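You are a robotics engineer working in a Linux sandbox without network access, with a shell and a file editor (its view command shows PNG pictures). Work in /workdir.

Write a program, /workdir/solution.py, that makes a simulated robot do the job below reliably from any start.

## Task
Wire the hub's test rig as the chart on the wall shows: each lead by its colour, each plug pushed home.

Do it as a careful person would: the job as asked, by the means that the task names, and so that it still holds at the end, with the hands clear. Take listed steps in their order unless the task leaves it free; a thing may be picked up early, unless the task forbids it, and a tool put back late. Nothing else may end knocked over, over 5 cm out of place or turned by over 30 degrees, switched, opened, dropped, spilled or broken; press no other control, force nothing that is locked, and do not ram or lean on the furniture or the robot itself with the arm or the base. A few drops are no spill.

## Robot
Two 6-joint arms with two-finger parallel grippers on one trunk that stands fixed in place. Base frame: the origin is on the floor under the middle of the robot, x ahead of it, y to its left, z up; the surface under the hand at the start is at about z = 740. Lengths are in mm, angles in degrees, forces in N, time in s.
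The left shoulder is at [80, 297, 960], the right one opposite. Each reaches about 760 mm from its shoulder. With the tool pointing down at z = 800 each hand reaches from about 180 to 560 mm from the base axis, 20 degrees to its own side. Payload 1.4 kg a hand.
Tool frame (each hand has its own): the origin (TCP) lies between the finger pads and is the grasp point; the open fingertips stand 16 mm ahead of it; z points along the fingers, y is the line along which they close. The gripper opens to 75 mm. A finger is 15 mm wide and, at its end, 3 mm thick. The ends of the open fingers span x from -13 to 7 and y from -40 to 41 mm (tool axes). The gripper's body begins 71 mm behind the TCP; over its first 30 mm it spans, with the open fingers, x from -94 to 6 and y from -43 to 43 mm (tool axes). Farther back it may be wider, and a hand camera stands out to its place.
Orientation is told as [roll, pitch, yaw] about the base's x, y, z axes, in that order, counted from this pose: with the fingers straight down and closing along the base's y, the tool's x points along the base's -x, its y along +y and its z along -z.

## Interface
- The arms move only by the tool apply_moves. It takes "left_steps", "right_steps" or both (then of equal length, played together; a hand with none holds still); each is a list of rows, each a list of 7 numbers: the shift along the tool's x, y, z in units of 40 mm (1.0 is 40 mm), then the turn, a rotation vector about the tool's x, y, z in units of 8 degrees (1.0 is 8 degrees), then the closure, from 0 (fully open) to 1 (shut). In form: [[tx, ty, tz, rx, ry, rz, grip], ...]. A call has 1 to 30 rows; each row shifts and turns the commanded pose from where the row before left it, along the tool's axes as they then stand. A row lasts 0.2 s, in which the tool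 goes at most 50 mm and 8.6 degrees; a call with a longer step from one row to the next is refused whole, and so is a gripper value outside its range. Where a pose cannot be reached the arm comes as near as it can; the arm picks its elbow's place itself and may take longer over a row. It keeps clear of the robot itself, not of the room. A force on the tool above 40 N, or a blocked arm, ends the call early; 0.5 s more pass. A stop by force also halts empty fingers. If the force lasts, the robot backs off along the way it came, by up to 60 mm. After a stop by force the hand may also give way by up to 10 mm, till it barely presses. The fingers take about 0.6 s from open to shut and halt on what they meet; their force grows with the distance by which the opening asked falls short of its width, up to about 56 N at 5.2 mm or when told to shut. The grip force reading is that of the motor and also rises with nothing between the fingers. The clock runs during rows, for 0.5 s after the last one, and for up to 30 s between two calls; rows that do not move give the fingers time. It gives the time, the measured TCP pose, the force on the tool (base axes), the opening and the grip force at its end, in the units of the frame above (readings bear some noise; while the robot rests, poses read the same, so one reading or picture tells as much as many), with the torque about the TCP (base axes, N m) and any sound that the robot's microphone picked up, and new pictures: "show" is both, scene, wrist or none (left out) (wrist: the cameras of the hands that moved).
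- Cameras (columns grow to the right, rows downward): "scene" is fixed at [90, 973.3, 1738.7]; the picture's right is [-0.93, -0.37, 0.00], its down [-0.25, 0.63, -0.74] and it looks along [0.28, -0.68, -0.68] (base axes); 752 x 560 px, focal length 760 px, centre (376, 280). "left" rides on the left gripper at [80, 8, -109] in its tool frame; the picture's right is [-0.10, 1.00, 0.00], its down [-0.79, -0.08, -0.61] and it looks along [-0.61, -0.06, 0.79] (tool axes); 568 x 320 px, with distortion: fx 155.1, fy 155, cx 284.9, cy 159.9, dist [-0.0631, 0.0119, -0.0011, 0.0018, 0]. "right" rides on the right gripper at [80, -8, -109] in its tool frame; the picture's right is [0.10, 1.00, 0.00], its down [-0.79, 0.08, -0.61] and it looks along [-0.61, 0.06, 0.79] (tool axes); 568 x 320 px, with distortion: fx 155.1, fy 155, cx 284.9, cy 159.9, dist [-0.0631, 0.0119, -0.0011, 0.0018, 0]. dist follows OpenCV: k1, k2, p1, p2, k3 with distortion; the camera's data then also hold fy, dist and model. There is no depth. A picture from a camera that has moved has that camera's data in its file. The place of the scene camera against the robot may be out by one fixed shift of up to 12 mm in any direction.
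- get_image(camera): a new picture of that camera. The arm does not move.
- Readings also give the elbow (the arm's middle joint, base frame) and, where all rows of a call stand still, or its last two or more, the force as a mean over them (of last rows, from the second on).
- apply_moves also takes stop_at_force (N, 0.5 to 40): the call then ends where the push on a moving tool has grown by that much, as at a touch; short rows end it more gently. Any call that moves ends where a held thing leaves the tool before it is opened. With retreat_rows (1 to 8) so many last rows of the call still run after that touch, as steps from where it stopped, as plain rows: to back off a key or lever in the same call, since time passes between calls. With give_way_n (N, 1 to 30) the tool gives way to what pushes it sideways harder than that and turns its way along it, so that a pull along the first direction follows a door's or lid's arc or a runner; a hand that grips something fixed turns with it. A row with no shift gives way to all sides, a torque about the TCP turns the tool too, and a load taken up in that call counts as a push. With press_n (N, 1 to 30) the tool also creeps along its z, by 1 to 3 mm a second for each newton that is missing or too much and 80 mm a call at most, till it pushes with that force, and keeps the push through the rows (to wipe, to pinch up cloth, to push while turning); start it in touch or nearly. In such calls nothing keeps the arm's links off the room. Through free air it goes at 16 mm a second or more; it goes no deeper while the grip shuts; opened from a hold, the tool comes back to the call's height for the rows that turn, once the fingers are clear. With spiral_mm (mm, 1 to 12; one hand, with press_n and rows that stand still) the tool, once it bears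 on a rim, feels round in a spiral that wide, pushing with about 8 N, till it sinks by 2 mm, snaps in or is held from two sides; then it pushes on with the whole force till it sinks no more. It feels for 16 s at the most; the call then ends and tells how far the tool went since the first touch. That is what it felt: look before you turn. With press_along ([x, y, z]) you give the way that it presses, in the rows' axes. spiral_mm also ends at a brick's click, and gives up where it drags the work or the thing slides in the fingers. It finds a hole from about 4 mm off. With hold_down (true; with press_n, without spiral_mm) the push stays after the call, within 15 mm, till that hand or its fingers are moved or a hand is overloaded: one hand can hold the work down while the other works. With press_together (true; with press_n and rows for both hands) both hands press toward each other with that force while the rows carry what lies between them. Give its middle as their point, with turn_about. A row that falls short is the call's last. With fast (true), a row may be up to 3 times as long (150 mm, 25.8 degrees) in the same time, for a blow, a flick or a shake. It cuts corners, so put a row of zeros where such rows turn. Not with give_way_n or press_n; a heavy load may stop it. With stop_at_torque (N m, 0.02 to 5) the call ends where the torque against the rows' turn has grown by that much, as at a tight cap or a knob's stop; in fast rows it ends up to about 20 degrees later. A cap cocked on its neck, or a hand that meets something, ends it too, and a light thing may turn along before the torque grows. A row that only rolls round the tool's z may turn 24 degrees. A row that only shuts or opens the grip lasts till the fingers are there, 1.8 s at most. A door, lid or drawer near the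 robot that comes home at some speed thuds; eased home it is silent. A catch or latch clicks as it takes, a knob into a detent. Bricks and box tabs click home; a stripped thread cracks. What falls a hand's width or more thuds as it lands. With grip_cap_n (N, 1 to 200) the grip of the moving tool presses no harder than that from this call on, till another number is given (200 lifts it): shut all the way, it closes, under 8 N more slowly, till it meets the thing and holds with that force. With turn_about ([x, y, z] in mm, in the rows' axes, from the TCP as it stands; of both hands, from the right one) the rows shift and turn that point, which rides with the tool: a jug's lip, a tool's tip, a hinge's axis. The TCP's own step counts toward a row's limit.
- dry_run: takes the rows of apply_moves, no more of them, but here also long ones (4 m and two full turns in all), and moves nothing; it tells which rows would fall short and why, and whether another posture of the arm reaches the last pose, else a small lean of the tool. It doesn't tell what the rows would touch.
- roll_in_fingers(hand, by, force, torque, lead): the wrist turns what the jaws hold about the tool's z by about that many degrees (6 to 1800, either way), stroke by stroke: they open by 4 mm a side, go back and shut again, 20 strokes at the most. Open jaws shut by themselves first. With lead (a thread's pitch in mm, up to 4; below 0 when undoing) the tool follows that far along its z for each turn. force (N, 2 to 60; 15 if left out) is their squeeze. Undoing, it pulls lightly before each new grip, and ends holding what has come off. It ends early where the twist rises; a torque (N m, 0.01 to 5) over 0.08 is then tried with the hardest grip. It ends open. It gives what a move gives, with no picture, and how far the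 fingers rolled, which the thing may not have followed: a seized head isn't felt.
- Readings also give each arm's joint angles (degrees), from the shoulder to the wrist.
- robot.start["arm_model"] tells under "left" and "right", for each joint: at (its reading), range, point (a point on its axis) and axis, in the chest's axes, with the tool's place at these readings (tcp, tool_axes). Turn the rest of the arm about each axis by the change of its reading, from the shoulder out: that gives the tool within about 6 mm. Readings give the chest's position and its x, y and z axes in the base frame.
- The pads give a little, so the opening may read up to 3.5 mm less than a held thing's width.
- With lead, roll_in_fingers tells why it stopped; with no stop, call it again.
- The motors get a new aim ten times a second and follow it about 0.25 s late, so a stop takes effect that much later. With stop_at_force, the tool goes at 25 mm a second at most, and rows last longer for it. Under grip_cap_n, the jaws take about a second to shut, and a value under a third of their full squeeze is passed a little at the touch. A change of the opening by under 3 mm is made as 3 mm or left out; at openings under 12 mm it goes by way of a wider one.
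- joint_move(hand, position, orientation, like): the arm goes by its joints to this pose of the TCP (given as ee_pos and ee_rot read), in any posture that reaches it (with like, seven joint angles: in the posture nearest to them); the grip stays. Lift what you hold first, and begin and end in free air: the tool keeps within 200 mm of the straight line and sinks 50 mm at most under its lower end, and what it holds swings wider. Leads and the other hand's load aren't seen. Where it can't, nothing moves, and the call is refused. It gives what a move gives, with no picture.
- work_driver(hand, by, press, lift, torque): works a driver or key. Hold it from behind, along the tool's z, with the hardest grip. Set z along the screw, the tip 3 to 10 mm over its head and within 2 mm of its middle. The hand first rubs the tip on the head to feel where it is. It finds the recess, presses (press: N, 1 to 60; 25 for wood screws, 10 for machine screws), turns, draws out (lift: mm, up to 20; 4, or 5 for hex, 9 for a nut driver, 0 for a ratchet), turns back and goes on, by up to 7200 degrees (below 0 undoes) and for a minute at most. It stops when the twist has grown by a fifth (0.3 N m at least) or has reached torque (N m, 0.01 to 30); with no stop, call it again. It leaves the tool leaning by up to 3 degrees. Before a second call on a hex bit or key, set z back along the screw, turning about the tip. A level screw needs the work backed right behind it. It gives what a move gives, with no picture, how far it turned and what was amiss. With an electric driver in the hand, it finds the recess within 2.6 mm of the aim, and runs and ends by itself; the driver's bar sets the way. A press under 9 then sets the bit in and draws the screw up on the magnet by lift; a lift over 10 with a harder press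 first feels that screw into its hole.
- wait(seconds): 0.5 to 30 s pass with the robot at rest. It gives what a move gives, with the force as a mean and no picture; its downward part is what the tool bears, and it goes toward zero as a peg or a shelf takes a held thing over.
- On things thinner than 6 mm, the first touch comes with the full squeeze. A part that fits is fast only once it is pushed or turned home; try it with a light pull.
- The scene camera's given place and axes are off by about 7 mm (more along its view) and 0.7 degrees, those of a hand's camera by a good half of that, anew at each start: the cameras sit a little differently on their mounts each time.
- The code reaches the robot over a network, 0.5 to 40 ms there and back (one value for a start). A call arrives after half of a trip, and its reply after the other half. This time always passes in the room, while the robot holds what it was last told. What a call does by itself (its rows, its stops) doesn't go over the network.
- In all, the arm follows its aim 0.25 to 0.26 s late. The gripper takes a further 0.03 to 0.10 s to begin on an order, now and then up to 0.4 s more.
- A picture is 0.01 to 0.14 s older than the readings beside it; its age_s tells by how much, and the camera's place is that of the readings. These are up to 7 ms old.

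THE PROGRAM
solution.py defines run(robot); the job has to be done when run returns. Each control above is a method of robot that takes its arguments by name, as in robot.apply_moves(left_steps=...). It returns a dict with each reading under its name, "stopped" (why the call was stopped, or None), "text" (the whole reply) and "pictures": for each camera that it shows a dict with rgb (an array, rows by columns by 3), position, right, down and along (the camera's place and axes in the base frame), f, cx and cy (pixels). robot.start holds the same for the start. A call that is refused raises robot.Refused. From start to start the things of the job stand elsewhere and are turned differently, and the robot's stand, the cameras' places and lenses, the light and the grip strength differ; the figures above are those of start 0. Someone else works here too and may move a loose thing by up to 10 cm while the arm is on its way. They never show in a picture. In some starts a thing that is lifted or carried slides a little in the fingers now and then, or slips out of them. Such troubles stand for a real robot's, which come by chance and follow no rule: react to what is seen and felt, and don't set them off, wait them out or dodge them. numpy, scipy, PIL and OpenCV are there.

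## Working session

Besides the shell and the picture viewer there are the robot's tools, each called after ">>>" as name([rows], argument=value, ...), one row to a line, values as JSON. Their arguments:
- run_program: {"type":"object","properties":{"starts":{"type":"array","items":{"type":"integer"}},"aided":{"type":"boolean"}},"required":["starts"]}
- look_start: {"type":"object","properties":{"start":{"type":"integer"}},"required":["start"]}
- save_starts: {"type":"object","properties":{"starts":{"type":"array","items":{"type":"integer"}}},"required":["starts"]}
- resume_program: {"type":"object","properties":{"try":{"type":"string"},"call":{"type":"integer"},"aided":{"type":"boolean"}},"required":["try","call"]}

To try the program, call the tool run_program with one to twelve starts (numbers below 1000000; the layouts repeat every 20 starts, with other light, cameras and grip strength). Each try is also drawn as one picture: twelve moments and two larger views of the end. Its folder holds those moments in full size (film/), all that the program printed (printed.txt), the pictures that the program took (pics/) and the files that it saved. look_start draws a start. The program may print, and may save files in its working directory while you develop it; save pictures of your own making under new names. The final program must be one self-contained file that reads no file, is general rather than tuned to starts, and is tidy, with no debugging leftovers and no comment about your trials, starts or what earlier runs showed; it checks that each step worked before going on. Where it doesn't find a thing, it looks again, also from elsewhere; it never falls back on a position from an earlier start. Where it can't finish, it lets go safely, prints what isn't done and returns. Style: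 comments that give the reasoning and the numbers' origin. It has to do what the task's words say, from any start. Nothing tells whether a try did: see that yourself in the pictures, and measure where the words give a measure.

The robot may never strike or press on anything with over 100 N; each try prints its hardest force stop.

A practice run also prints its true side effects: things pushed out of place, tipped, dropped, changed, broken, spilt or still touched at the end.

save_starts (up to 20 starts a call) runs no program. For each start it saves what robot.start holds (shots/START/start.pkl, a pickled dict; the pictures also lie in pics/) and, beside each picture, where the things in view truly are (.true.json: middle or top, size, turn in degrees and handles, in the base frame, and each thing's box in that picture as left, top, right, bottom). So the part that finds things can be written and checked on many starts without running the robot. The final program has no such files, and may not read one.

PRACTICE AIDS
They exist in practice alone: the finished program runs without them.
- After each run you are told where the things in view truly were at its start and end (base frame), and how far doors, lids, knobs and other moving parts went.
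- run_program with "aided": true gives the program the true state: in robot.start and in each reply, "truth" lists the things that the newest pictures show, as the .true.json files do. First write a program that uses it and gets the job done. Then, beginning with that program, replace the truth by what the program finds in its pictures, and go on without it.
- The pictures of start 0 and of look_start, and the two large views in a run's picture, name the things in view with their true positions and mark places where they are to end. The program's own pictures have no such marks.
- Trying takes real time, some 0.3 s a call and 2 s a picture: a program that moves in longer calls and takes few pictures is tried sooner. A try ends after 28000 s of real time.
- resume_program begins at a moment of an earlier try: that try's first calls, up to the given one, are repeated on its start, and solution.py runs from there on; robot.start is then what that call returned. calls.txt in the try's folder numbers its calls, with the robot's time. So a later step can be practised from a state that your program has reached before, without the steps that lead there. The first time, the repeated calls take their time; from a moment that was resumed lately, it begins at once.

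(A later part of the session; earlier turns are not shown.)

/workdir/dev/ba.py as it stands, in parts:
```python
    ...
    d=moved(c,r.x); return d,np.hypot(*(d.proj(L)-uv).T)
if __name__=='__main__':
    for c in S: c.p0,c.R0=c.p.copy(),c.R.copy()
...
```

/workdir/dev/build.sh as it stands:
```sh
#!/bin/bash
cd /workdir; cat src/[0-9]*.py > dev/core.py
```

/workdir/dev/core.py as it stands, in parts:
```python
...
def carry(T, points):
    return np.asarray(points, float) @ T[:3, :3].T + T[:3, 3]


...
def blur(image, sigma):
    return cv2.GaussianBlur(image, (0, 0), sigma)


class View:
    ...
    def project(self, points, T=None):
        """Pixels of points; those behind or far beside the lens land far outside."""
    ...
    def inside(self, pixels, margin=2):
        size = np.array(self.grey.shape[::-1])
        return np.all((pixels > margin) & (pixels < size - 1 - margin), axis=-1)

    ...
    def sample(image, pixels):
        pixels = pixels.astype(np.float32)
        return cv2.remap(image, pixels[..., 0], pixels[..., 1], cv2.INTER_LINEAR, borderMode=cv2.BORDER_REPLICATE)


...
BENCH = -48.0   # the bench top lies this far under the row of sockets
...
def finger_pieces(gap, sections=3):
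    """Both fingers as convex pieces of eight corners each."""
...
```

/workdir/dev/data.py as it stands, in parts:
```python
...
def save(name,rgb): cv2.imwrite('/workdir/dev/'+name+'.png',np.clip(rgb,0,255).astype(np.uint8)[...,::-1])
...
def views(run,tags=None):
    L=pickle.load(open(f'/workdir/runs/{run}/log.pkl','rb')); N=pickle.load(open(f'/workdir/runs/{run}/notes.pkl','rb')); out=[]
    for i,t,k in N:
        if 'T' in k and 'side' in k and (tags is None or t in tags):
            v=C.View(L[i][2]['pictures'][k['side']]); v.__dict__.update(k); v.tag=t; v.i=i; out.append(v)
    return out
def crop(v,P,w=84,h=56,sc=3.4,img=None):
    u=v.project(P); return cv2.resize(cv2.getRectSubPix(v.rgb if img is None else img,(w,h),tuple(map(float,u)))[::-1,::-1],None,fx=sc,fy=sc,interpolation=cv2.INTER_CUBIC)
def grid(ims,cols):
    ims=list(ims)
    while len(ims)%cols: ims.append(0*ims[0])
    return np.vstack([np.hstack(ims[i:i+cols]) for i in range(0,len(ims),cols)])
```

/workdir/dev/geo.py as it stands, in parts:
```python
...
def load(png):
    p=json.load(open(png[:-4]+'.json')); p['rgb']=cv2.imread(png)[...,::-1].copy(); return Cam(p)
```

>>> run_program(starts=[1,3,4,5,7,11,13,16], aided=true)

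```text
start 1: the program ran to its end; ended at 74 s after 64 calls; force stops 0; side effects: none; picture: runs/014_start1/film.png
truly, at the start (base frame, mm): black test lead middle [274.0, 283.0, 742.0]; black round plug middle [370.0, 273.0, 745.0], turned -108.0 degrees; black round plug middle [358.0, 235.0, 745.0], turned -108.0 degrees; orange test lead middle [297.0, 204.0, 742.0]; orange network plug middle [384.0, 162.0, 746.0], turned -128.0 degrees; orange network plug middle [360.0, 130.0, 746.0], turned -128.0 degrees; grey test lead middle [384.0, 30.0, 742.0]; grey wide plug middle [473.0, 94.0, 744.0], turned -65.0 degrees; grey narrow plug middle [491.0, 58.0, 743.0], turned -66.0 degrees; white test lead middle [360.0, -29.0, 744.0]; white round plug middle [455.0, -26.0, 745.0], turned -97.0 degrees; white round plug middle [451.0, -61.0, 745.0], turned -103.0 degrees; green test lead middle [318.0, -121.0, 742.0]; green wide plug middle [427.0, -100.0, 744.0], turned -84.0 degrees; green narrow plug middle [425.0, -139.0, 743.0], turned -89.0 degrees; red test lead middle [334.0, -180.0, 742.0]
truly, at the end (base frame, mm): black test lead middle [274.0, 283.0, 742.0]; black round plug middle [358.0, 235.0, 745.0], turned -108.0 degrees; orange test lead middle [297.0, 204.0, 742.0]; orange network plug middle [384.0, 162.0, 746.0], turned -128.0 degrees; orange network plug middle [360.0, 130.0, 746.0], turned -128.0 degrees; grey test lead middle [384.0, 30.0, 742.0]; grey wide plug middle [473.0, 94.0, 744.0], turned -65.0 degrees; grey narrow plug middle [491.0, 58.0, 743.0], turned -66.0 degrees; white test lead middle [360.0, -29.0, 744.0]; white round plug middle [455.0, -26.0, 745.0], turned -97.0 degrees; white round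 plug middle [451.0, -61.0, 745.0], turned -103.0 degrees; green test lead middle [318.0, -121.0, 742.0]; green wide plug middle [427.0, -100.0, 744.0], turned -84.0 degrees; green narrow plug middle [425.0, -139.0, 743.0], turned -89.0 degrees; red test lead middle [334.0, -180.0, 742.0]; red wide plug middle [444.0, -185.0, 744.0], turned -96.0 degrees

start 3: the program ran to its end; ended at 71 s after 64 calls; force stops 0; side effects: none; picture: runs/014_start3/film.png
truly, at the start (base frame, mm): black test lead middle [372.0, 305.0, 742.0]; black round plug middle [464.0, 335.0, 745.0], turned -84.0 degrees; black round plug middle [468.0, 295.0, 745.0], turned -84.0 degrees; orange test lead middle [331.0, 177.0, 743.0]; orange network plug middle [423.0, 209.0, 746.0], turned -83.0 degrees; orange network plug middle [429.0, 170.0, 746.0], turned -83.0 degrees; grey test lead middle [303.0, 139.0, 743.0]; grey wide plug middle [405.0, 117.0, 744.0], turned -118.0 degrees; grey narrow plug middle [402.0, 85.0, 743.0], turned -108.0 degrees; white test lead middle [354.0, 6.0, 742.0]; white round plug middle [445.0, 36.0, 745.0], turned -84.0 degrees; white round plug middle [449.0, -4.0, 745.0], turned -84.0 degrees; green test lead middle [319.0, -51.0, 742.0]; green wide plug middle [427.0, -38.0, 744.0], turned -94.0 degrees; green narrow plug middle [427.0, -79.0, 743.0], turned -97.0 degrees; red test lead middle [314.0, -107.0, 742.0]
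truly, at the end (base frame, mm): black test lead middle [372.0, 305.0, 742.0]; black round plug middle [464.0, 335.0, 745.0], turned -84.0 degrees; black round plug middle [468.0, 295.0, 745.0], turned -84.0 degrees; orange test lead middle [331.0, 177.0, 743.0]; orange network plug middle [423.0, 209.0, 746.0], turned -83.0 degrees; orange network plug middle [429.0, 170.0, 746.0], turned -83.0 degrees; grey test lead middle [303.0, 139.0, 743.0]; grey wide plug middle [405.0, 117.0, 744.0], turned -118.0 degrees; grey narrow plug middle [402.0, 85.0, 743.0], turned -108.0 degrees; white test lead middle [354.0, 6.0, 742.0]; white round plug middle [445.0, 36.0, 745.0], turned -84.0 degrees; white round plug middle [449.0, -4.0, 745.0], turned -84.0 degrees; green test lead middle [319.0, -51.0, 742.0]; green wide plug middle [427.0, -38.0, 744.0], turned -94.0 degrees; green narrow plug middle [427.0, -79.0, 743.0], turned -97.0 degrees; red test lead middle [314.0, -107.0, 742.0]

start 4: the program ran to its end; ended at 71 s after 64 calls; force stops 0; side effects: none; picture: runs/014_start4/film.png
truly, at the start (base frame, mm): black test lead middle [325.0, 337.0, 742.0]; black round plug middle [418.0, 361.0, 745.0], turned -88.0 degrees; black round plug middle [419.0, 321.0, 745.0], turned -88.0 degrees; orange test lead middle [273.0, 168.0, 744.0]; orange network plug middle [354.0, 223.0, 746.0], turned -65.0 degrees; orange network plug middle [369.0, 186.0, 746.0], turned -68.0 degrees; grey test lead middle [318.0, 139.0, 742.0]; grey wide plug middle [428.0, 136.0, 744.0], turned -102.0 degrees; grey narrow plug middle [418.0, 97.0, 743.0], turned -101.0 degrees; white test lead middle [336.0, 40.0, 742.0]; white round plug middle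 [432.0, 50.0, 745.0], turned -96.0 degrees; white round plug middle [427.0, 11.0, 745.0], turned -96.0 degrees; green test lead middle [332.0, -56.0, 742.0]; green wide plug middle [440.0, -31.0, 744.0], turned -88.0 degrees; green narrow plug middle [440.0, -71.0, 743.0], turned -88.0 degrees; red test lead middle [386.0, -162.0, 742.0]
truly, at the end (base frame, mm): black test lead middle [325.0, 337.0, 742.0]; black round plug middle [418.0, 361.0, 745.0], turned -88.0 degrees; black round plug middle [419.0, 321.0, 745.0], turned -88.0 degrees; orange test lead middle [273.0, 168.0, 744.0]; orange network plug middle [354.0, 223.0, 746.0], turned -65.0 degrees; orange network plug middle [369.0, 186.0, 746.0], turned -68.0 degrees; grey test lead middle [318.0, 139.0, 742.0]; grey wide plug middle [428.0, 136.0, 744.0], turned -102.0 degrees; grey narrow plug middle [418.0, 97.0, 743.0], turned -101.0 degrees; white test lead middle [336.0, 40.0, 742.0]; white round plug middle [432.0, 50.0, 745.0], turned -96.0 degrees; white round plug middle [427.0, 11.0, 745.0], turned -96.0 degrees; green test lead middle [332.0, -56.0, 742.0]; green wide plug middle [440.0, -31.0, 744.0], turned -88.0 degrees; green narrow plug middle [440.0, -71.0, 743.0], turned -88.0 degrees; red test lead middle [386.0, -162.0, 742.0]

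start 5: the program ran to its end; ended at 71 s after 64 calls; force stops 0; side effects: none; picture: runs/014_start5/film.png
truly, at the start (base frame, mm): black test lead middle [258.0, 302.0, 742.0]; black round plug middle [341.0, 351.0, 745.0], turned -72.0 degrees; black round plug middle [353.0, 313.0, 745.0], turned -72.0 degrees; orange test lead middle [388.0, 300.0, 754.0]; orange network plug middle [474.0, 270.0, 746.0], turned -125.0 degrees; orange network plug middle [451.0, 237.0, 746.0], turned -125.0 degrees; grey test lead middle [372.0, 209.0, 742.0]; grey wide plug middle [479.0, 186.0, 744.0], turned -113.0 degrees; grey narrow plug middle [463.0, 150.0, 743.0], turned -113.0 degrees; white test lead middle [335.0, 80.0, 742.0]; white round plug middle [429.0, 99.0, 745.0], turned -91.0 degrees; white round plug middle [429.0, 59.0, 745.0], turned -91.0 degrees; green test lead middle [342.0, -59.0, 743.0]; green wide plug middle [439.0, -2.0, 744.0], turned -68.0 degrees; green narrow plug middle [449.0, -44.0, 744.0], turned -68.0 degrees; red test lead middle [386.0, -98.0, 742.0]
truly, at the end (base frame, mm): black test lead middle [258.0, 302.0, 742.0]; black round plug middle [341.0, 351.0, 745.0], turned -72.0 degrees; black round plug middle [353.0, 313.0, 745.0], turned -72.0 degrees; orange test lead middle [388.0, 300.0, 754.0]; orange network plug middle [474.0, 270.0, 746.0], turned -125.0 degrees; orange network plug middle [451.0, 237.0, 746.0], turned -125.0 degrees; grey test lead middle [372.0, 209.0, 742.0]; grey wide plug middle [479.0, 186.0, 744.0], turned -113.0 degrees; grey narrow plug middle [463.0, 150.0, 743.0], turned -113.0 degrees; white test lead middle [335.0, 80.0, 742.0]; white round plug middle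 [429.0, 99.0, 745.0], turned -91.0 degrees; white round plug middle [429.0, 59.0, 745.0], turned -91.0 degrees; green test lead middle [342.0, -59.0, 743.0]; green wide plug middle [439.0, -2.0, 744.0], turned -68.0 degrees; green narrow plug middle [449.0, -44.0, 744.0], turned -68.0 degrees; red test lead middle [386.0, -98.0, 742.0]

start 7: the program ran to its end; ended at 71 s after 64 calls; force stops 0; side effects: none; picture: runs/014_start7/film.png
truly, at the start (base frame, mm): black test lead middle [291.0, 172.0, 743.0]; black round plug middle [364.0, 233.0, 745.0], turned -62.0 degrees; black round plug middle [384.0, 199.0, 745.0], turned -62.0 degrees; orange test lead middle [287.0, 135.0, 743.0]; orange network plug middle [388.0, 132.0, 746.0], turned -98.0 degrees; orange network plug middle [370.0, 95.0, 746.0], turned -101.0 degrees; grey test lead middle [318.0, 0.0, 745.0]; grey wide plug middle [417.0, 43.0, 744.0], turned -81.0 degrees; grey narrow plug middle [429.0, 5.0, 744.0], turned -80.0 degrees; white test lead middle [327.0, -18.0, 743.0]; white round plug middle [417.0, -45.0, 745.0], turned -119.0 degrees; white round plug middle [403.0, -79.0, 745.0], turned -116.0 degrees; green test lead middle [315.0, -133.0, 742.0]; green wide plug middle [425.0, -125.0, 744.0], turned -97.0 degrees; green narrow plug middle [419.0, -165.0, 743.0], turned -97.0 degrees; red test lead middle [390.0, -209.0, 742.0]
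truly, at the end (base frame, mm): black test lead middle [291.0, 172.0, 743.0]; black round plug middle [364.0, 233.0, 745.0], turned -62.0 degrees; black round plug middle [384.0, 199.0, 745.0], turned -62.0 degrees; orange test lead middle [287.0, 135.0, 743.0]; orange network plug middle [388.0, 132.0, 746.0], turned -98.0 degrees; orange network plug middle [370.0, 95.0, 746.0], turned -101.0 degrees; grey test lead middle [318.0, 0.0, 745.0]; grey wide plug middle [417.0, 43.0, 744.0], turned -81.0 degrees; grey narrow plug middle [429.0, 5.0, 744.0], turned -80.0 degrees; white test lead middle [327.0, -18.0, 743.0]; white round plug middle [417.0, -45.0, 745.0], turned -119.0 degrees; white round plug middle [403.0, -79.0, 745.0], turned -116.0 degrees; green test lead middle [315.0, -133.0, 742.0]; green wide plug middle [425.0, -125.0, 744.0], turned -97.0 degrees; green narrow plug middle [419.0, -165.0, 743.0], turned -97.0 degrees; red test lead middle [390.0, -209.0, 742.0]

start 11: the program ran to its end; ended at 71 s after 64 calls; force stops 0; side effects: none; picture: runs/014_start11/film.png
truly, at the start (base frame, mm): black test lead middle [293.0, 185.0, 744.0]; black round plug middle [360.0, 253.0, 745.0], turned 141.0 degrees; black round plug middle [367.0, 235.0, 746.0], turned 117.0 degrees; orange test lead middle [271.0, 156.0, 743.0]; orange network plug middle [357.0, 184.0, 746.0], turned -89.0 degrees; orange network plug middle [373.0, 156.0, 746.0], turned -84.0 degrees; grey test lead middle [297.0, 80.0, 742.0]; grey wide plug middle [404.0, 106.0, 744.0], turned -87.0 degrees; grey narrow plug middle [405.0, 66.0, 743.0], turned -87.0 degrees; white test lead middle [322.0, 9.0, 742.0]; white round plug middle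 [418.0, 9.0, 745.0], turned -102.0 degrees; white round plug middle [409.0, -30.0, 745.0], turned -102.0 degrees; green test lead middle [250.0, -135.0, 743.0]; green wide plug middle [344.0, -77.0, 744.0], turned -69.0 degrees; green narrow plug middle [357.0, -114.0, 743.0], turned -69.0 degrees; red test lead middle [261.0, -150.0, 744.0]
truly, at the end (base frame, mm): black test lead middle [293.0, 185.0, 744.0]; black round plug middle [360.0, 253.0, 745.0], turned 141.0 degrees; black round plug middle [367.0, 235.0, 746.0], turned 117.0 degrees; orange test lead middle [271.0, 156.0, 743.0]; orange network plug middle [357.0, 184.0, 746.0], turned -89.0 degrees; orange network plug middle [373.0, 156.0, 746.0], turned -84.0 degrees; grey test lead middle [297.0, 80.0, 742.0]; grey wide plug middle [404.0, 106.0, 744.0], turned -87.0 degrees; grey narrow plug middle [405.0, 66.0, 743.0], turned -87.0 degrees; white test lead middle [322.0, 9.0, 742.0]; white round plug middle [418.0, 9.0, 745.0], turned -102.0 degrees; white round plug middle [409.0, -30.0, 745.0], turned -102.0 degrees; green test lead middle [250.0, -135.0, 743.0]; green wide plug middle [344.0, -77.0, 744.0], turned -69.0 degrees; green narrow plug middle [357.0, -114.0, 743.0], turned -69.0 degrees; red test lead middle [261.0, -150.0, 744.0]

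start 13: the program ran to its end; ended at 72 s after 64 calls; force stops 0; side effects: none; picture: runs/014_start13/film.png
truly, at the start (base frame, mm): black test lead middle [311.0, 242.0, 746.0]; black round plug middle [346.0, 325.0, 745.0], turned 160.0 degrees; black round plug middle [386.0, 300.0, 745.0], turned 125.0 degrees; orange test lead middle [339.0, 246.0, 753.0]; orange network plug middle [432.0, 252.0, 747.0], turned -102.0 degrees; orange network plug middle [432.0, 217.0, 747.0], turned -25.0 degrees; grey test lead middle [313.0, 176.0, 743.0]; grey wide plug middle [420.0, 151.0, 744.0], turned -113.0 degrees; grey narrow plug middle [405.0, 115.0, 743.0], turned -114.0 degrees; white test lead middle [300.0, 22.0, 742.0]; white round plug middle [394.0, 40.0, 745.0], turned -91.0 degrees; white round plug middle [393.0, 0.0, 745.0], turned -91.0 degrees; green test lead middle [381.0, -99.0, 742.0]; green wide plug middle [469.0, -32.0, 744.0], turned -61.0 degrees; green narrow plug middle [486.0, -68.0, 743.0], turned -64.0 degrees; red test lead middle [379.0, -135.0, 743.0]
truly, at the end (base frame, mm): black test lead middle [311.0, 242.0, 746.0]; black round plug middle [346.0, 325.0, 745.0], turned 160.0 degrees; black round plug middle [386.0, 300.0, 745.0], turned 125.0 degrees; orange test lead middle [339.0, 246.0, 753.0]; orange network plug middle [432.0, 252.0, 747.0], turned -102.0 degrees; orange network plug middle [432.0, 217.0, 747.0], turned -25.0 degrees; grey test lead middle [313.0, 176.0, 743.0]; grey wide plug middle [420.0, 151.0, 744.0], turned -113.0 degrees; grey narrow plug middle [405.0, 115.0, 743.0], turned -114.0 degrees; white test lead middle [300.0, 22.0, 742.0]; white round plug middle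 [394.0, 40.0, 745.0], turned -91.0 degrees; white round plug middle [393.0, 0.0, 745.0], turned -91.0 degrees; green test lead middle [381.0, -99.0, 742.0]; green wide plug middle [469.0, -32.0, 744.0], turned -61.0 degrees; green narrow plug middle [486.0, -68.0, 743.0], turned -64.0 degrees; red test lead middle [379.0, -135.0, 743.0]

start 16: the program ran to its end; ended at 69 s after 64 calls; force stops 0; side effects: none; picture: runs/014_start16/film.png
truly, at the start (base frame, mm): black test lead middle [256.0, 178.0, 742.0]; black round plug middle [349.0, 200.0, 745.0], turned -89.0 degrees; black round plug middle [350.0, 160.0, 745.0], turned -89.0 degrees; orange test lead middle [248.0, 51.0, 742.0]; orange network plug middle [345.0, 63.0, 746.0], turned -95.0 degrees; orange network plug middle [342.0, 24.0, 746.0], turned -95.0 degrees; grey test lead middle [316.0, -27.0, 743.0]; grey wide plug middle [413.0, 25.0, 744.0], turned -69.0 degrees; grey narrow plug middle [412.0, 16.0, 752.0], turned -55.0 degrees; white test lead middle [387.0, -49.0, 743.0]; white round plug middle [486.0, -68.0, 745.0], turned -106.0 degrees; white round plug middle [461.0, -100.0, 745.0], turned -111.0 degrees; green test lead middle [301.0, -130.0, 742.0]; green wide plug middle [411.0, -132.0, 744.0], turned -102.0 degrees; green narrow plug middle [402.0, -171.0, 743.0], turned -102.0 degrees; red test lead middle [298.0, -292.0, 742.0]
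truly, at the end (base frame, mm): black test lead middle [256.0, 178.0, 742.0]; black round plug middle [349.0, 200.0, 745.0], turned -89.0 degrees; black round plug middle [350.0, 160.0, 745.0], turned -89.0 degrees; orange test lead middle [248.0, 51.0, 742.0]; orange network plug middle [345.0, 63.0, 746.0], turned -95.0 degrees; orange network plug middle [342.0, 24.0, 746.0], turned -95.0 degrees; grey test lead middle [316.0, -27.0, 743.0]; grey wide plug middle [413.0, 25.0, 744.0], turned -69.0 degrees; grey narrow plug middle [412.0, 16.0, 752.0], turned -55.0 degrees; white test lead middle [387.0, -49.0, 743.0]; white round plug middle [486.0, -68.0, 745.0], turned -106.0 degrees; white round plug middle [461.0, -100.0, 745.0], turned -111.0 degrees; green test lead middle [301.0, -130.0, 742.0]; green wide plug middle [411.0, -132.0, 744.0], turned -102.0 degrees; green narrow plug middle [402.0, -171.0, 743.0], turned -102.0 degrees; red test lead middle [298.0, -292.0, 742.0]
```

```bash
cd /workdir; grep -h -v "True \[\]" runs/014_*/out.txt | cut -c1-200; du -sh runs; df -h . | tail -1
```

```text
fingers True [ -0.25   0.4    0.43  -1.33  -0.55   2.16   1.01  -0.97  -5.97  -0.26   0.01   0.55 -10.15  -4.65  -3.65   0.03   0.18  -0.  ]
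fingers True [ -0.02  -0.34   1.26   2.08   0.95  -1.67   3.23  -1.14  -5.88  -0.26  -0.26   0.18 -23.29 -10.49  -1.07   0.11   0.38  -0.49]
fingers True [ 0.17  0.05  0.49  2.41 -0.74  3.92 -0.73 -0.74  5.2  -0.17 -0.08  0.19 -3.82  4.06 -1.46 -0.23  0.48 -0.16]
fingers True [ 0.08 -0.33  0.87  4.09  0.44 -1.33 -1.95  3.32 -6.36 -0.29  0.18 -0.05 -8.02  5.18  1.47  0.14  0.47 -0.38]
fingers True [ -0.51   0.16   0.57  -2.22  -2.3    0.98  -2.84  -1.8    0.21  -0.37   0.25   0.03  17.49 -11.18  -5.04  -0.17   0.34   0.04]
fingers True [ 0.92 -0.17  1.24 -0.84  1.63  0.51  0.78  2.04  6.46 -0.14  0.51  0.1   7.41 -7.43 -3.76  0.13  0.34  0.07]
fingers True [  0.09   0.6    0.33   3.67  -1.46   0.85   1.28  -2.39  -2.03   0.13  -0.14   0.34 -14.08   7.3   -0.16  -0.04   0.18  -0.29]
fingers True [ 0.27 -0.51  0.55 -2.69 -0.01  0.28 -2.31  2.82 -4.31 -0.3  -0.1  -0.09 12.12 13.36 -2.54  0.04  0.33  0.  ]
fingers True [  0.49   0.01  -0.06  -0.19   0.54  -3.11   0.28   2.44 -10.04  -0.22  -0.01   0.27   1.86  18.16  -0.28   0.03   0.05  -0.35]
fingers True [ -0.11  -0.33   1.12   2.52   1.1    1.98   2.14   4.11 -11.31   0.25  -0.03  -0.24 -10.    13.05   0.89   0.19   0.38  -0.54]
fingers True [-0.07 -0.09  0.36 -1.89 -0.08 -2.96 -4.59 -1.97  0.84  0.15 -0.38  0.05  2.87 -9.83 -2.91 -0.13  0.1   0.26]
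fingers True [  0.42  -0.38   1.11   2.5    0.67  -5.19  -2.01   1.61   0.51  -0.05  -0.11  -0.12 -16.42 -18.83   0.29   0.08   0.26  -0.2 ]
fingers True [  0.16  -0.05   0.41   1.17   0.76  -2.58  -9.87   2.03  -9.81   0.17   0.21  -0.01 -10.24  -2.72  -1.08   0.16   0.09  -0.06]
fingers True [ 0.83  0.37  0.49 -3.45  1.67  4.25  1.51 -2.16 -3.57  0.05  0.25  0.    5.85 -2.84 -3.27  0.22  0.37 -0.03]
fingers True [ 0.16  0.56  0.36  1.13  0.93 -1.64 -0.83  1.87 -0.27 -0.46 -0.05 -0.19 -2.5   3.25 -4.4  -0.01  0.53  0.02]
fingers True [ 0.86 -0.78  1.27 -1.04  3.   -1.57  1.58  0.85  0.48 -0.35  0.01 -0.02  5.27 -5.93 -2.55  0.04  0.46 -0.15]
953M	runs
/dev/vda        252G  2.4G   79G   3% /
```

```bash
cd /workdir/dev; cat > mos.py <<'E'
from data import *
def top(v,xs,ys):
    X,Y=np.meshgrid(xs,ys,indexing='ij'); P=np.stack([X,Y,0*X+C.BENCH+4],-1); uv=v.project(P)
    m=np.zeros(v.grey.shape,np.uint8)
    for pc in C.finger_pieces(v.gap,4): cv2.fillConvexPoly(m,cv2.convexHull(v.project(C.carry(v.tool,pc)).astype(np.int32)),1)
    m=cv2.dilate(m,np.ones((7,7)))
    ok=v.inside(uv,3)&(v.sample(m.astype(np.float32),uv)<.1)
    area=np.abs(np.cross(np.gradient(uv,axis=0),np.gradient(uv,axis=1)))
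    im=np.log(v.sample(v.rgb,uv)+8)
    small=im[::4,::4].copy(); small[~ok[::4,::4]]=np.median(im[ok],0)
    bg=cv2.resize(cv2.medianBlur((small*45).astype(np.uint8),21).astype(np.float32),im.shape[1::-1])/45
    return im-C.blur(bg,6),ok*area
if __name__=='__main__':
  out=[]
  for st in sys.argv[1:]:
    V=views(f'014_start{st}',['scan']); xs=np.arange(0,-260,-1.); ys=np.arange(90,-740,-1.)
    S=0;W=0
    for v in V:
        im,w=top(v,xs,ys); w=w**3; S=S+im*w[...,None]; W=W+w
    M=S/(W[...,None]+1e-9); out.append(np.hstack([np.exp(M)*140,np.repeat(128+(M[...,2]-M[...,0])[...,None]*600,3,2)]))
  save('a',np.vstack(out))
E
python mos.py 1 5 11 13 16 2>&1 | grep -v -i "deprec\|cross"
```

```text
(no output)
```

View /workdir/dev/a.png

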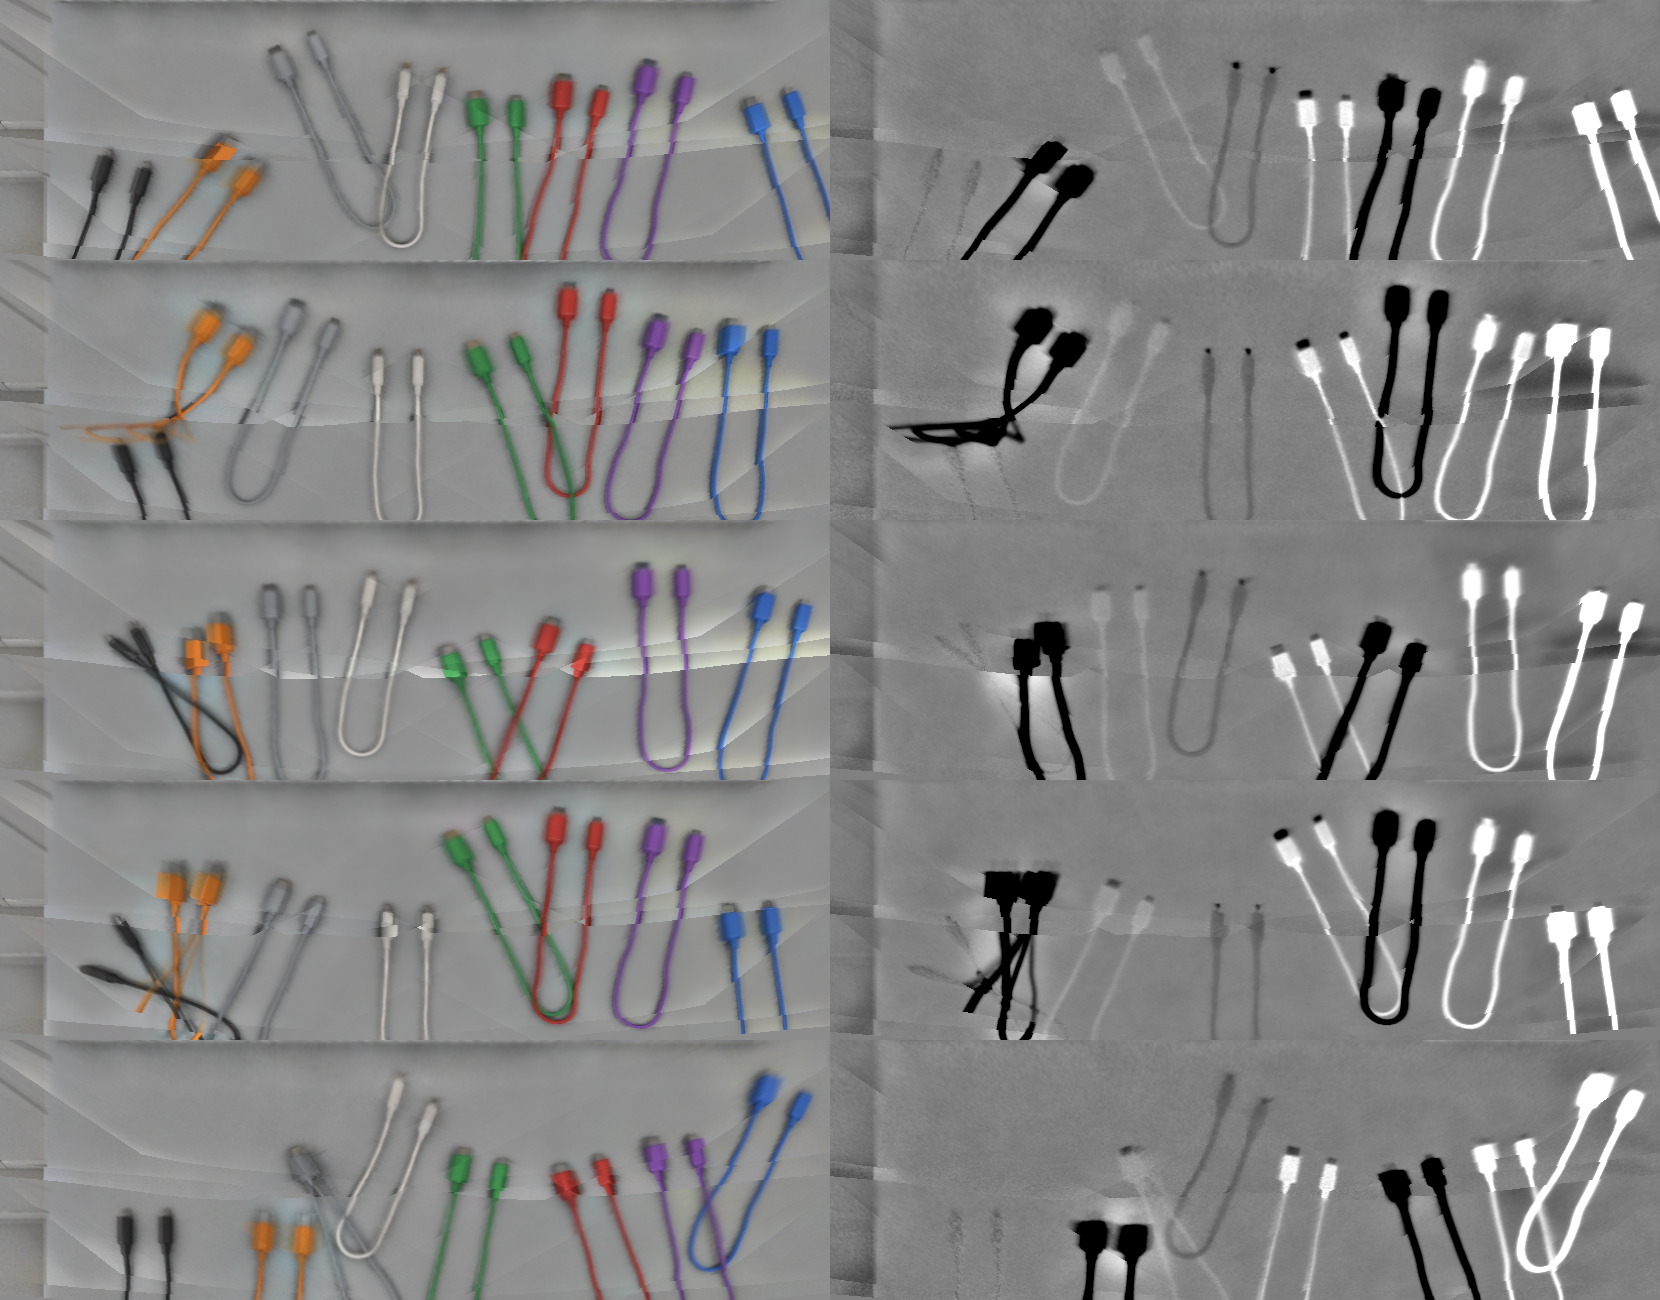

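```bash
cd /workdir/dev; cat > t1.py <<'E'
from data import *
ims=[]
for st,P in ((13,[-105,-100,-42]),(11,[-125,-115,-42])):
    V=views(f'014_start{st}',['scan','survey']); P=np.array(P,float)
    V=sorted([v for v in V if v.inside(v.project(P),15)],key=lambda v:np.linalg.norm(v.T[:3,3]-P))[:4]
    ims+=[crop(v,P,90,70,4.4) for v in V]
    print([(t['name'],t['size'],t.get('foot_top_z')) for t in V[0].truth if 'orange' in t['name']])
print(V[0].truth[4])
save('a',grid(ims,4))
E
python t1.py
```

```text
Traceback (most recent call last):
  File "/workdir/dev/t1.py", line 7, in <module>
    print([(t['name'],t['size'],t.get('foot_top_z')) for t in V[0].truth if 'orange' in t['name']])
                      ~^^^^^^^^
KeyError: 'size'
```

View /workdir/dev/a.png

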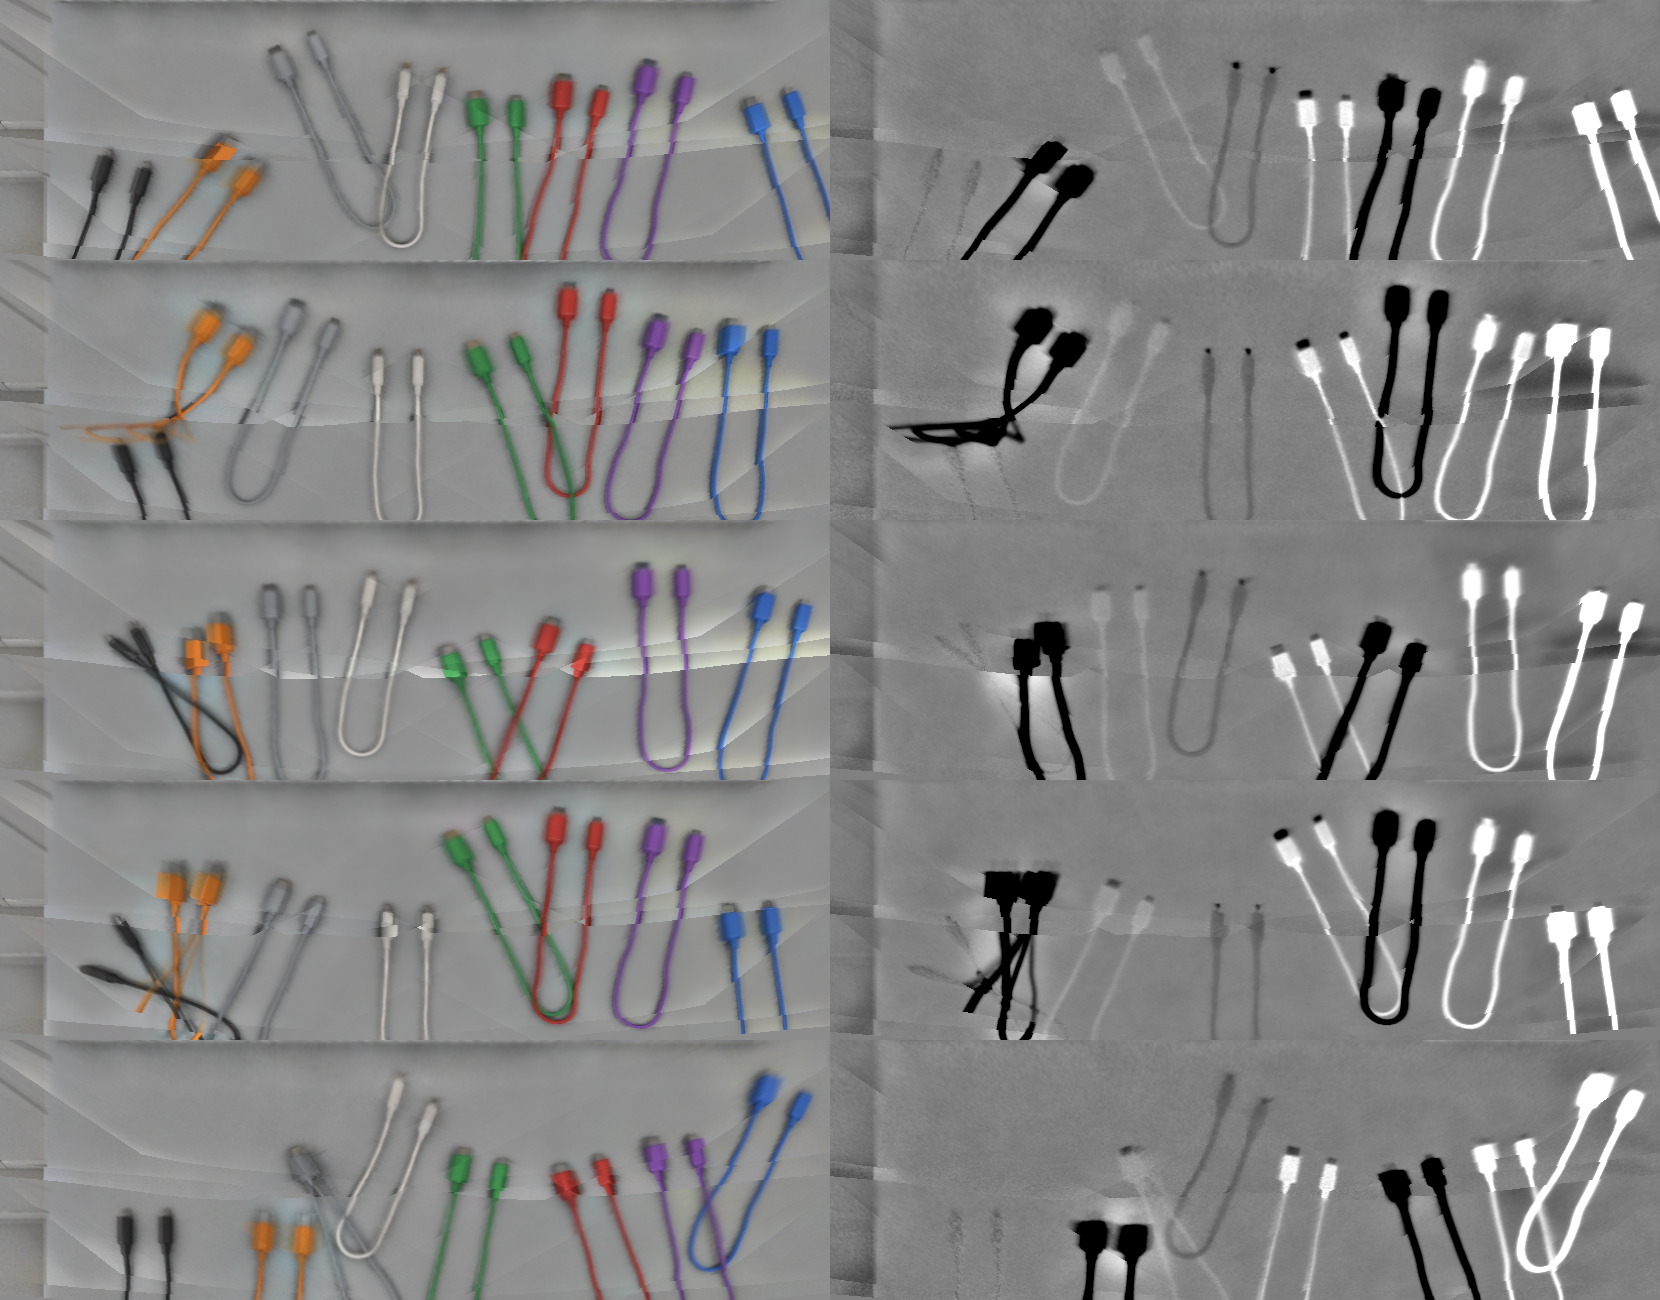

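```bash
cd /workdir/dev; sed -i "s/t\['size'\],t.get('foot_top_z')/t.get('size'),t.get('foot_top_z')/" t1.py; python t1.py
```

```text
[('orange test lead', None, None), ('orange network plug', [14.0, 12.0, 49.0], [740.0, 754.0]), ('orange network plug', [14.0, 12.0, 49.0], [740.0, 754.0])]
[('orange test lead', None, None), ('orange network plug', [14.0, 12.0, 49.0], [740.0, 752.0]), ('orange network plug', [14.0, 12.0, 49.0], [740.0, 752.0])]
{'name': 'orange network plug', 'centre': [357.0, 184.0, 746.0], 'size': [14.0, 12.0, 49.0], 'yaw': -89.0, 'tilt': 90, 'foot_top_z': [740.0, 752.0]}
```

View /workdir/dev/a.png

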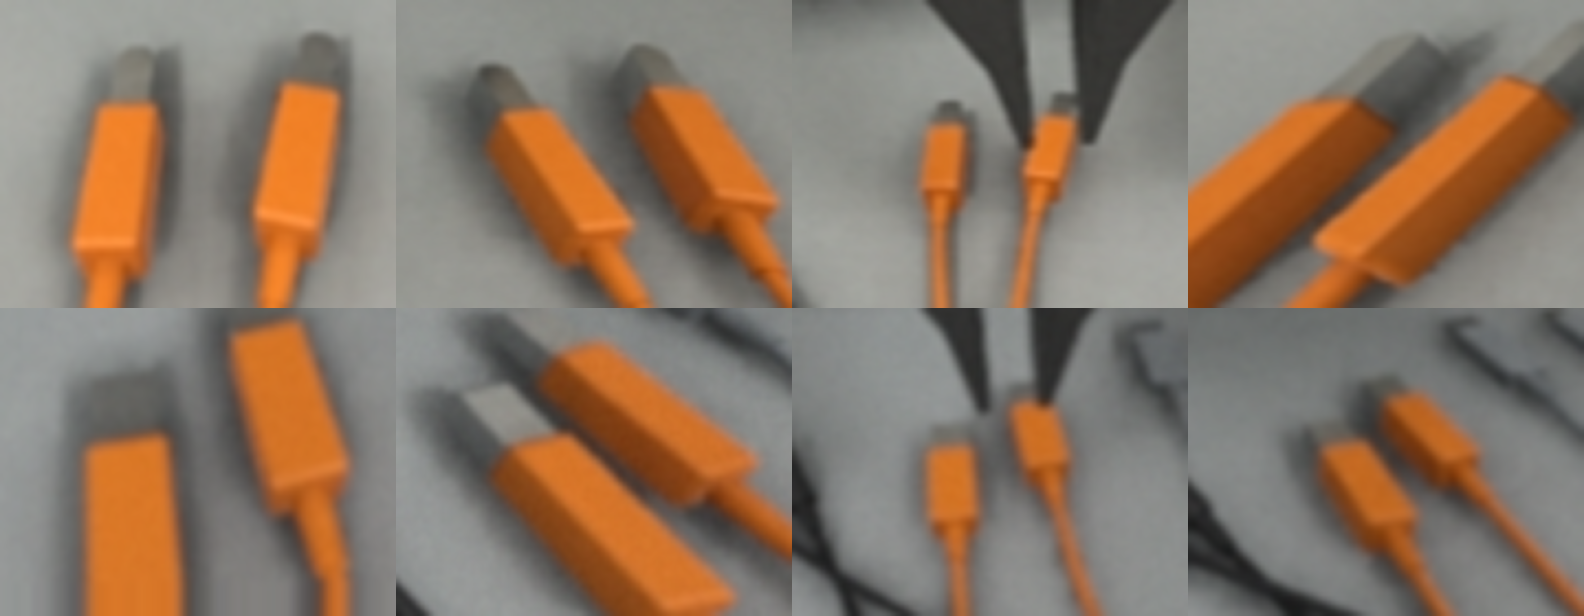

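```bash
cd /workdir; cat > src/45_bench.py <<'E'
# ------------------------------------------------- finding plugs on the bench

MAP_X, MAP_Y = np.arange(-4.0, -330, -1), np.arange(110.0, -780, -1)   # the bench as a map, 1 mm to the pixel


def hand_mask(view):
    """Which pixels the hand hides: the fingers, and all beyond them up to the gripper's body."""
    mask = np.zeros(view.grey.shape, np.uint8)
    body = np.array([(x, y, z) for x in (-94, 8) for y in (-52, 52) for z in (-69, -90)], float)
    for piece in finger_pieces(view.gap, 4) + [body]:
        cv2.fillConvexPoly(mask, cv2.convexHull(view.project(carry(view.tool, piece)).astype(np.int32)), 1)
    return cv2.dilate(mask, np.ones((7, 7))).astype(np.float32)


def from_above(view):
    """A picture laid on the map, as the logarithm of each colour over the bench's own, and a weight for each pixel.

    Dividing by the bench takes out the light, the camera's colour cast and soft shadows.
    """
    X, Y = np.meshgrid(MAP_X, MAP_Y, indexing="ij")
    pixels = view.project(np.stack([X, Y, np.full_like(X, BENCH + 5)], -1))
    down, across = np.gradient(pixels, axis=0), np.gradient(pixels, axis=1)
    sharpness = np.abs(down[..., 0] * across[..., 1] - down[..., 1] * across[..., 0])
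    seen = view.inside(pixels, 3) & (view.sample(hand_mask(view), pixels) < 0.1) & (sharpness > 0.05)
    if seen.sum() < 2000:
        return np.zeros((*X.shape, 3), np.float32), np.zeros(X.shape, np.float32)
    image = np.log(view.sample(view.rgb, pixels) + 4)
    small, bench = image[::3, ::3], np.median(image[seen], 0)
    for shade, tint in ((0.5, 0.08), (0.2, 0.05), (0.1, 0.04)):
        off = small - bench
        plain = (seen[::3, ::3] & (np.abs(off.mean(2)) < shade) & (off.std(2) < tint)).astype(np.float32)[..., None]
        bench = (blur(small * plain, 5) + 0.01 * bench) / (blur(plain, 5)[..., None] + 0.01)
    edge = np.minimum(cv2.distanceTransform(seen.astype(np.uint8), cv2.DIST_L2, 3) / 15, 1)
    return image - cv2.resize(bench, X.shape[::-1]), (edge ** 2 * np.minimum(sharpness, 1.5) ** 3).astype(np.float32)


def bench_map(views):
    """The pictures blended into one map, each counting most where it is sharpest."""
    for view in views:
        if not hasattr(view, "map"):
            view.map = from_above(view)
    weight = sum(view.map[1] for view in views)
    return sum(view.map[0] * view.map[1][..., None] for view in views) / (weight[..., None] + 1e-9), weight


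E
dev/build.sh; cd dev; cat > t1.py <<'E'
from data import *
import time
out=[]; D={}
for st in (1,3,4,5,7,11,13,16):
    V=views(f'014_start{st}',['scan']); t=time.time(); M,W=C.bench_map(V); D[st]=(M,W)
    m=cv2.erode(((M.std(2)>.12)|(M.mean(2)<-.6)).astype(np.uint8),np.ones((8,8))); m[:,:70]=0; m[:,-40:]=0
    n,lab,stats,cen=cv2.connectedComponentsWithStats(m)
    print(st,round(time.time()-t,1),' '.join(str(M[lab==k].mean(0)) for k in np.argsort(cen[:,0]) if k and stats[k,4]>25))
    for n in ('grey wide plug','white round plug','black round plug'):
        tr=[t for t in V[0].truth if t['name']==n]
        if not tr: continue
        c=np.array(tr[0]['centre'])-V[0].rig[:3,3]; i,j=int(-4-c[0]),int(110-c[1]); B=C.blur(M,2)[max(i-18,0):i+18,j-15:j+15].reshape(-1,3)
        key={'g':B[:,2]-B[:,0],'w':B.mean(1),'b':-B.mean(1)}[n[0]]; print('     ',n,B[key.argmax()],end='')
    print()
pickle.dump(D,open('maps.pkl','wb'))
E
python t1.py
```

```text
1 0.9 [-1.16 -1.19 -1.19] [-1.09 -1.12 -1.13] [ 0.19 -0.4  -1.33] [ 0.24 -0.34 -1.24] [-0.87 -0.06 -0.67] [-0.88 -0.08 -0.68] [-0.38 -0.87 -1.16] [ 0.11 -1.03 -1.16] [ 0.   -0.46 -0.5 ] [ 0.16 -0.96 -1.1 ] [-0.22 -0.71  0.03] [-0.24 -0.72  0.02] [-1.   -0.39  0.22] [-1.02 -0.44  0.17]
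      grey wide plug [-0.28 -0.26 -0.24]      white round plug [0.33 0.3  0.27]      black round plug [-1.29 -1.3  -1.31]
3 0.8 [-1.42 -1.44 -1.42] [-1.41 -1.43 -1.41] [ 0.21 -0.39 -1.32] [ 0.21 -0.4  -1.31] [-0.87 -0.06 -0.66] [-0.49 -0.93 -1.2 ] [-0.88 -0.08 -0.67] [ 0.14 -1.   -1.11] [ 0.1  -1.02 -1.13] [-0.26 -0.72  0.01] [-0.22 -0.69  0.04] [-0.74 -0.45 -0.03] [-1.05 -0.49  0.11] [-1.04 -0.45  0.17] [-0.69 -0.43 -0.04]
      grey wide plug [-0.31 -0.29 -0.26]      white round plug [0.3  0.27 0.24]      black round plug [-1.51 -1.52 -1.51]
4 0.7 [-1.18 -1.2  -1.19] [-1.13 -1.15 -1.15] [ 0.22 -0.39 -1.31] [ 0.22 -0.39 -1.28] [-0.88 -0.07 -0.66] [-0.89 -0.08 -0.67] [ 0.17 -1.01 -1.14] [ 0.2  -0.97 -1.09] [-1.05 -0.39  0.24] [-0.16 -0.64  0.09] [-0.85 -0.73 -0.15] [-1.05 -0.43  0.19] [-0.23 -0.7   0.03]
      grey wide plug [-0.33 -0.32 -0.3 ]      white round plug [0.34 0.31 0.27]      black round plug [-1.32 -1.32 -1.28]
5 0.8 [-1.27 -1.31 -1.32] [-0.82 -1.04 -1.3 ] [ 0.29 -0.31 -1.22] [ 0.29 -0.31 -1.22] [-0.9  -0.11 -0.71] [-0.89 -0.1  -0.69] [ 0.17 -1.01 -1.16] [ 0.03 -0.58 -0.62] [ 0.15 -1.02 -1.14] [-0.23 -0.72  0.04] [-0.26 -0.74  0.  ] [-1.12 -0.54  0.08] [-0.81 -0.49 -0.08] [-1.06 -0.46  0.17]
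      grey wide plug [-0.16 -0.14 -0.12]      white round plug [0.31 0.28 0.25]      black round plug [-1.28 -1.33 -1.34]
7 0.7 [-1.28 -1.31 -1.31] [-1.21 -1.24 -1.24] [ 0.2  -0.38 -1.26] [ 0.22 -0.37 -1.24] [-0.88 -0.09 -0.68] [-0.87 -0.07 -0.66] [ 0.18 -0.98 -1.11] [ 0.03 -0.37 -0.39] [ 0.16 -0.99 -1.11] [-0.21 -0.69  0.04] [-0.21 -0.69  0.04] [-1.02 -0.4   0.22] [-1.06 -0.48  0.12]
      grey wide plug [-0.33 -0.31 -0.3 ]      white round plug [0.34 0.31 0.28]      black round plug [-1.35 -1.38 -1.37]
11 0.7 [-1.   -1.01 -1.01] [ 0.05 -0.45 -1.03] [ 0.24 -0.34 -1.22] [ 0.21 -0.39 -1.29] [-0.26 -0.65 -1.01] [ 0.15 -0.19 -0.47] [-0.87 -0.1  -0.68] [-0.83 -0.05 -0.63] [ 0.12 -0.99 -1.1 ] [ 0.12 -0.96 -1.06] [-0.23 -0.71  0.03] [-0.24 -0.71  0.02] [-1.01 -0.43  0.19] [-0.98 -0.41  0.2 ]
      grey wide plug [-0.13 -0.12 -0.1 ]      white round plug [0.3  0.28 0.25]      black round plug [-0.97 -0.99 -0.98]
13 0.7 [-1.09 -1.12 -1.12] [-1.2  -1.23 -1.24] [ 0.18 -0.39 -1.26] [-0.24 -0.62 -1.07] [ 0.18 -0.37 -1.22] [-0.87 -0.1  -0.7 ] [-0.82 -0.05 -0.65] [-0.37 -1.02 -1.34] [ 0.17 -0.99 -1.13] [-0.35 -0.85 -1.13] [-0.02 -0.54 -0.58] [ 0.15 -1.   -1.13] [-0.21 -0.7   0.06] [-0.24 -0.71  0.02] [-1.03 -0.48  0.12] [-1.06 -0.52  0.07]
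      grey wide plug [-0.21 -0.2  -0.18]      white round plug [0.29 0.27 0.25]      black round plug [-1.28 -1.3  -1.31]
16 0.7 [-1.29 -1.32 -1.31] [-1.23 -1.25 -1.25] [ 0.12 -0.14 -0.35] [ 0.23 -0.37 -1.27] [ 0.17 -0.15 -0.44] [ 0.3  -0.3  -1.18] [-0.9  -0.09 -0.69] [-0.89 -0.08 -0.68] [ 0.06 -1.05 -1.15] [ 0.09 -1.01 -1.12] [-0.2  -0.68  0.06] [-0.2  -0.68  0.06] [-1.06 -0.49  0.12] [-1.   -0.41  0.2 ]
      grey wide plug [-0.27 -0.25 -0.23]      white round plug [0.32 0.29 0.26]      black round plug [-1.32 -1.34 -1.34]
```

```bash
cd /workdir/dev; cat > t1.py <<'E'
from data import *
D=pickle.load(open('maps.pkl','rb')); ims=[]
for st,(M,W) in D.items():
    V=views(f'014_start{st}',['scan'])
    tr=[t for t in V[0].truth if t['name']=='grey wide plug']; c=np.array(tr[0]['centre'])-V[0].rig[:3,3]; i,j=max(int(-4-c[0])-35,0),int(110-c[1])-35
    m=M[i:i+100,j:j+110]; b=C.blur(m,1.2)
    ims.append(cv2.resize(np.hstack([np.exp(m)*160,np.repeat(128+(b[...,2]-b[...,0])[...,None]*2000,3,2)]),None,fx=1.8,fy=1.8))
save('a',grid(ims,4))
E
python t1.py
```

```text
(no output)
```

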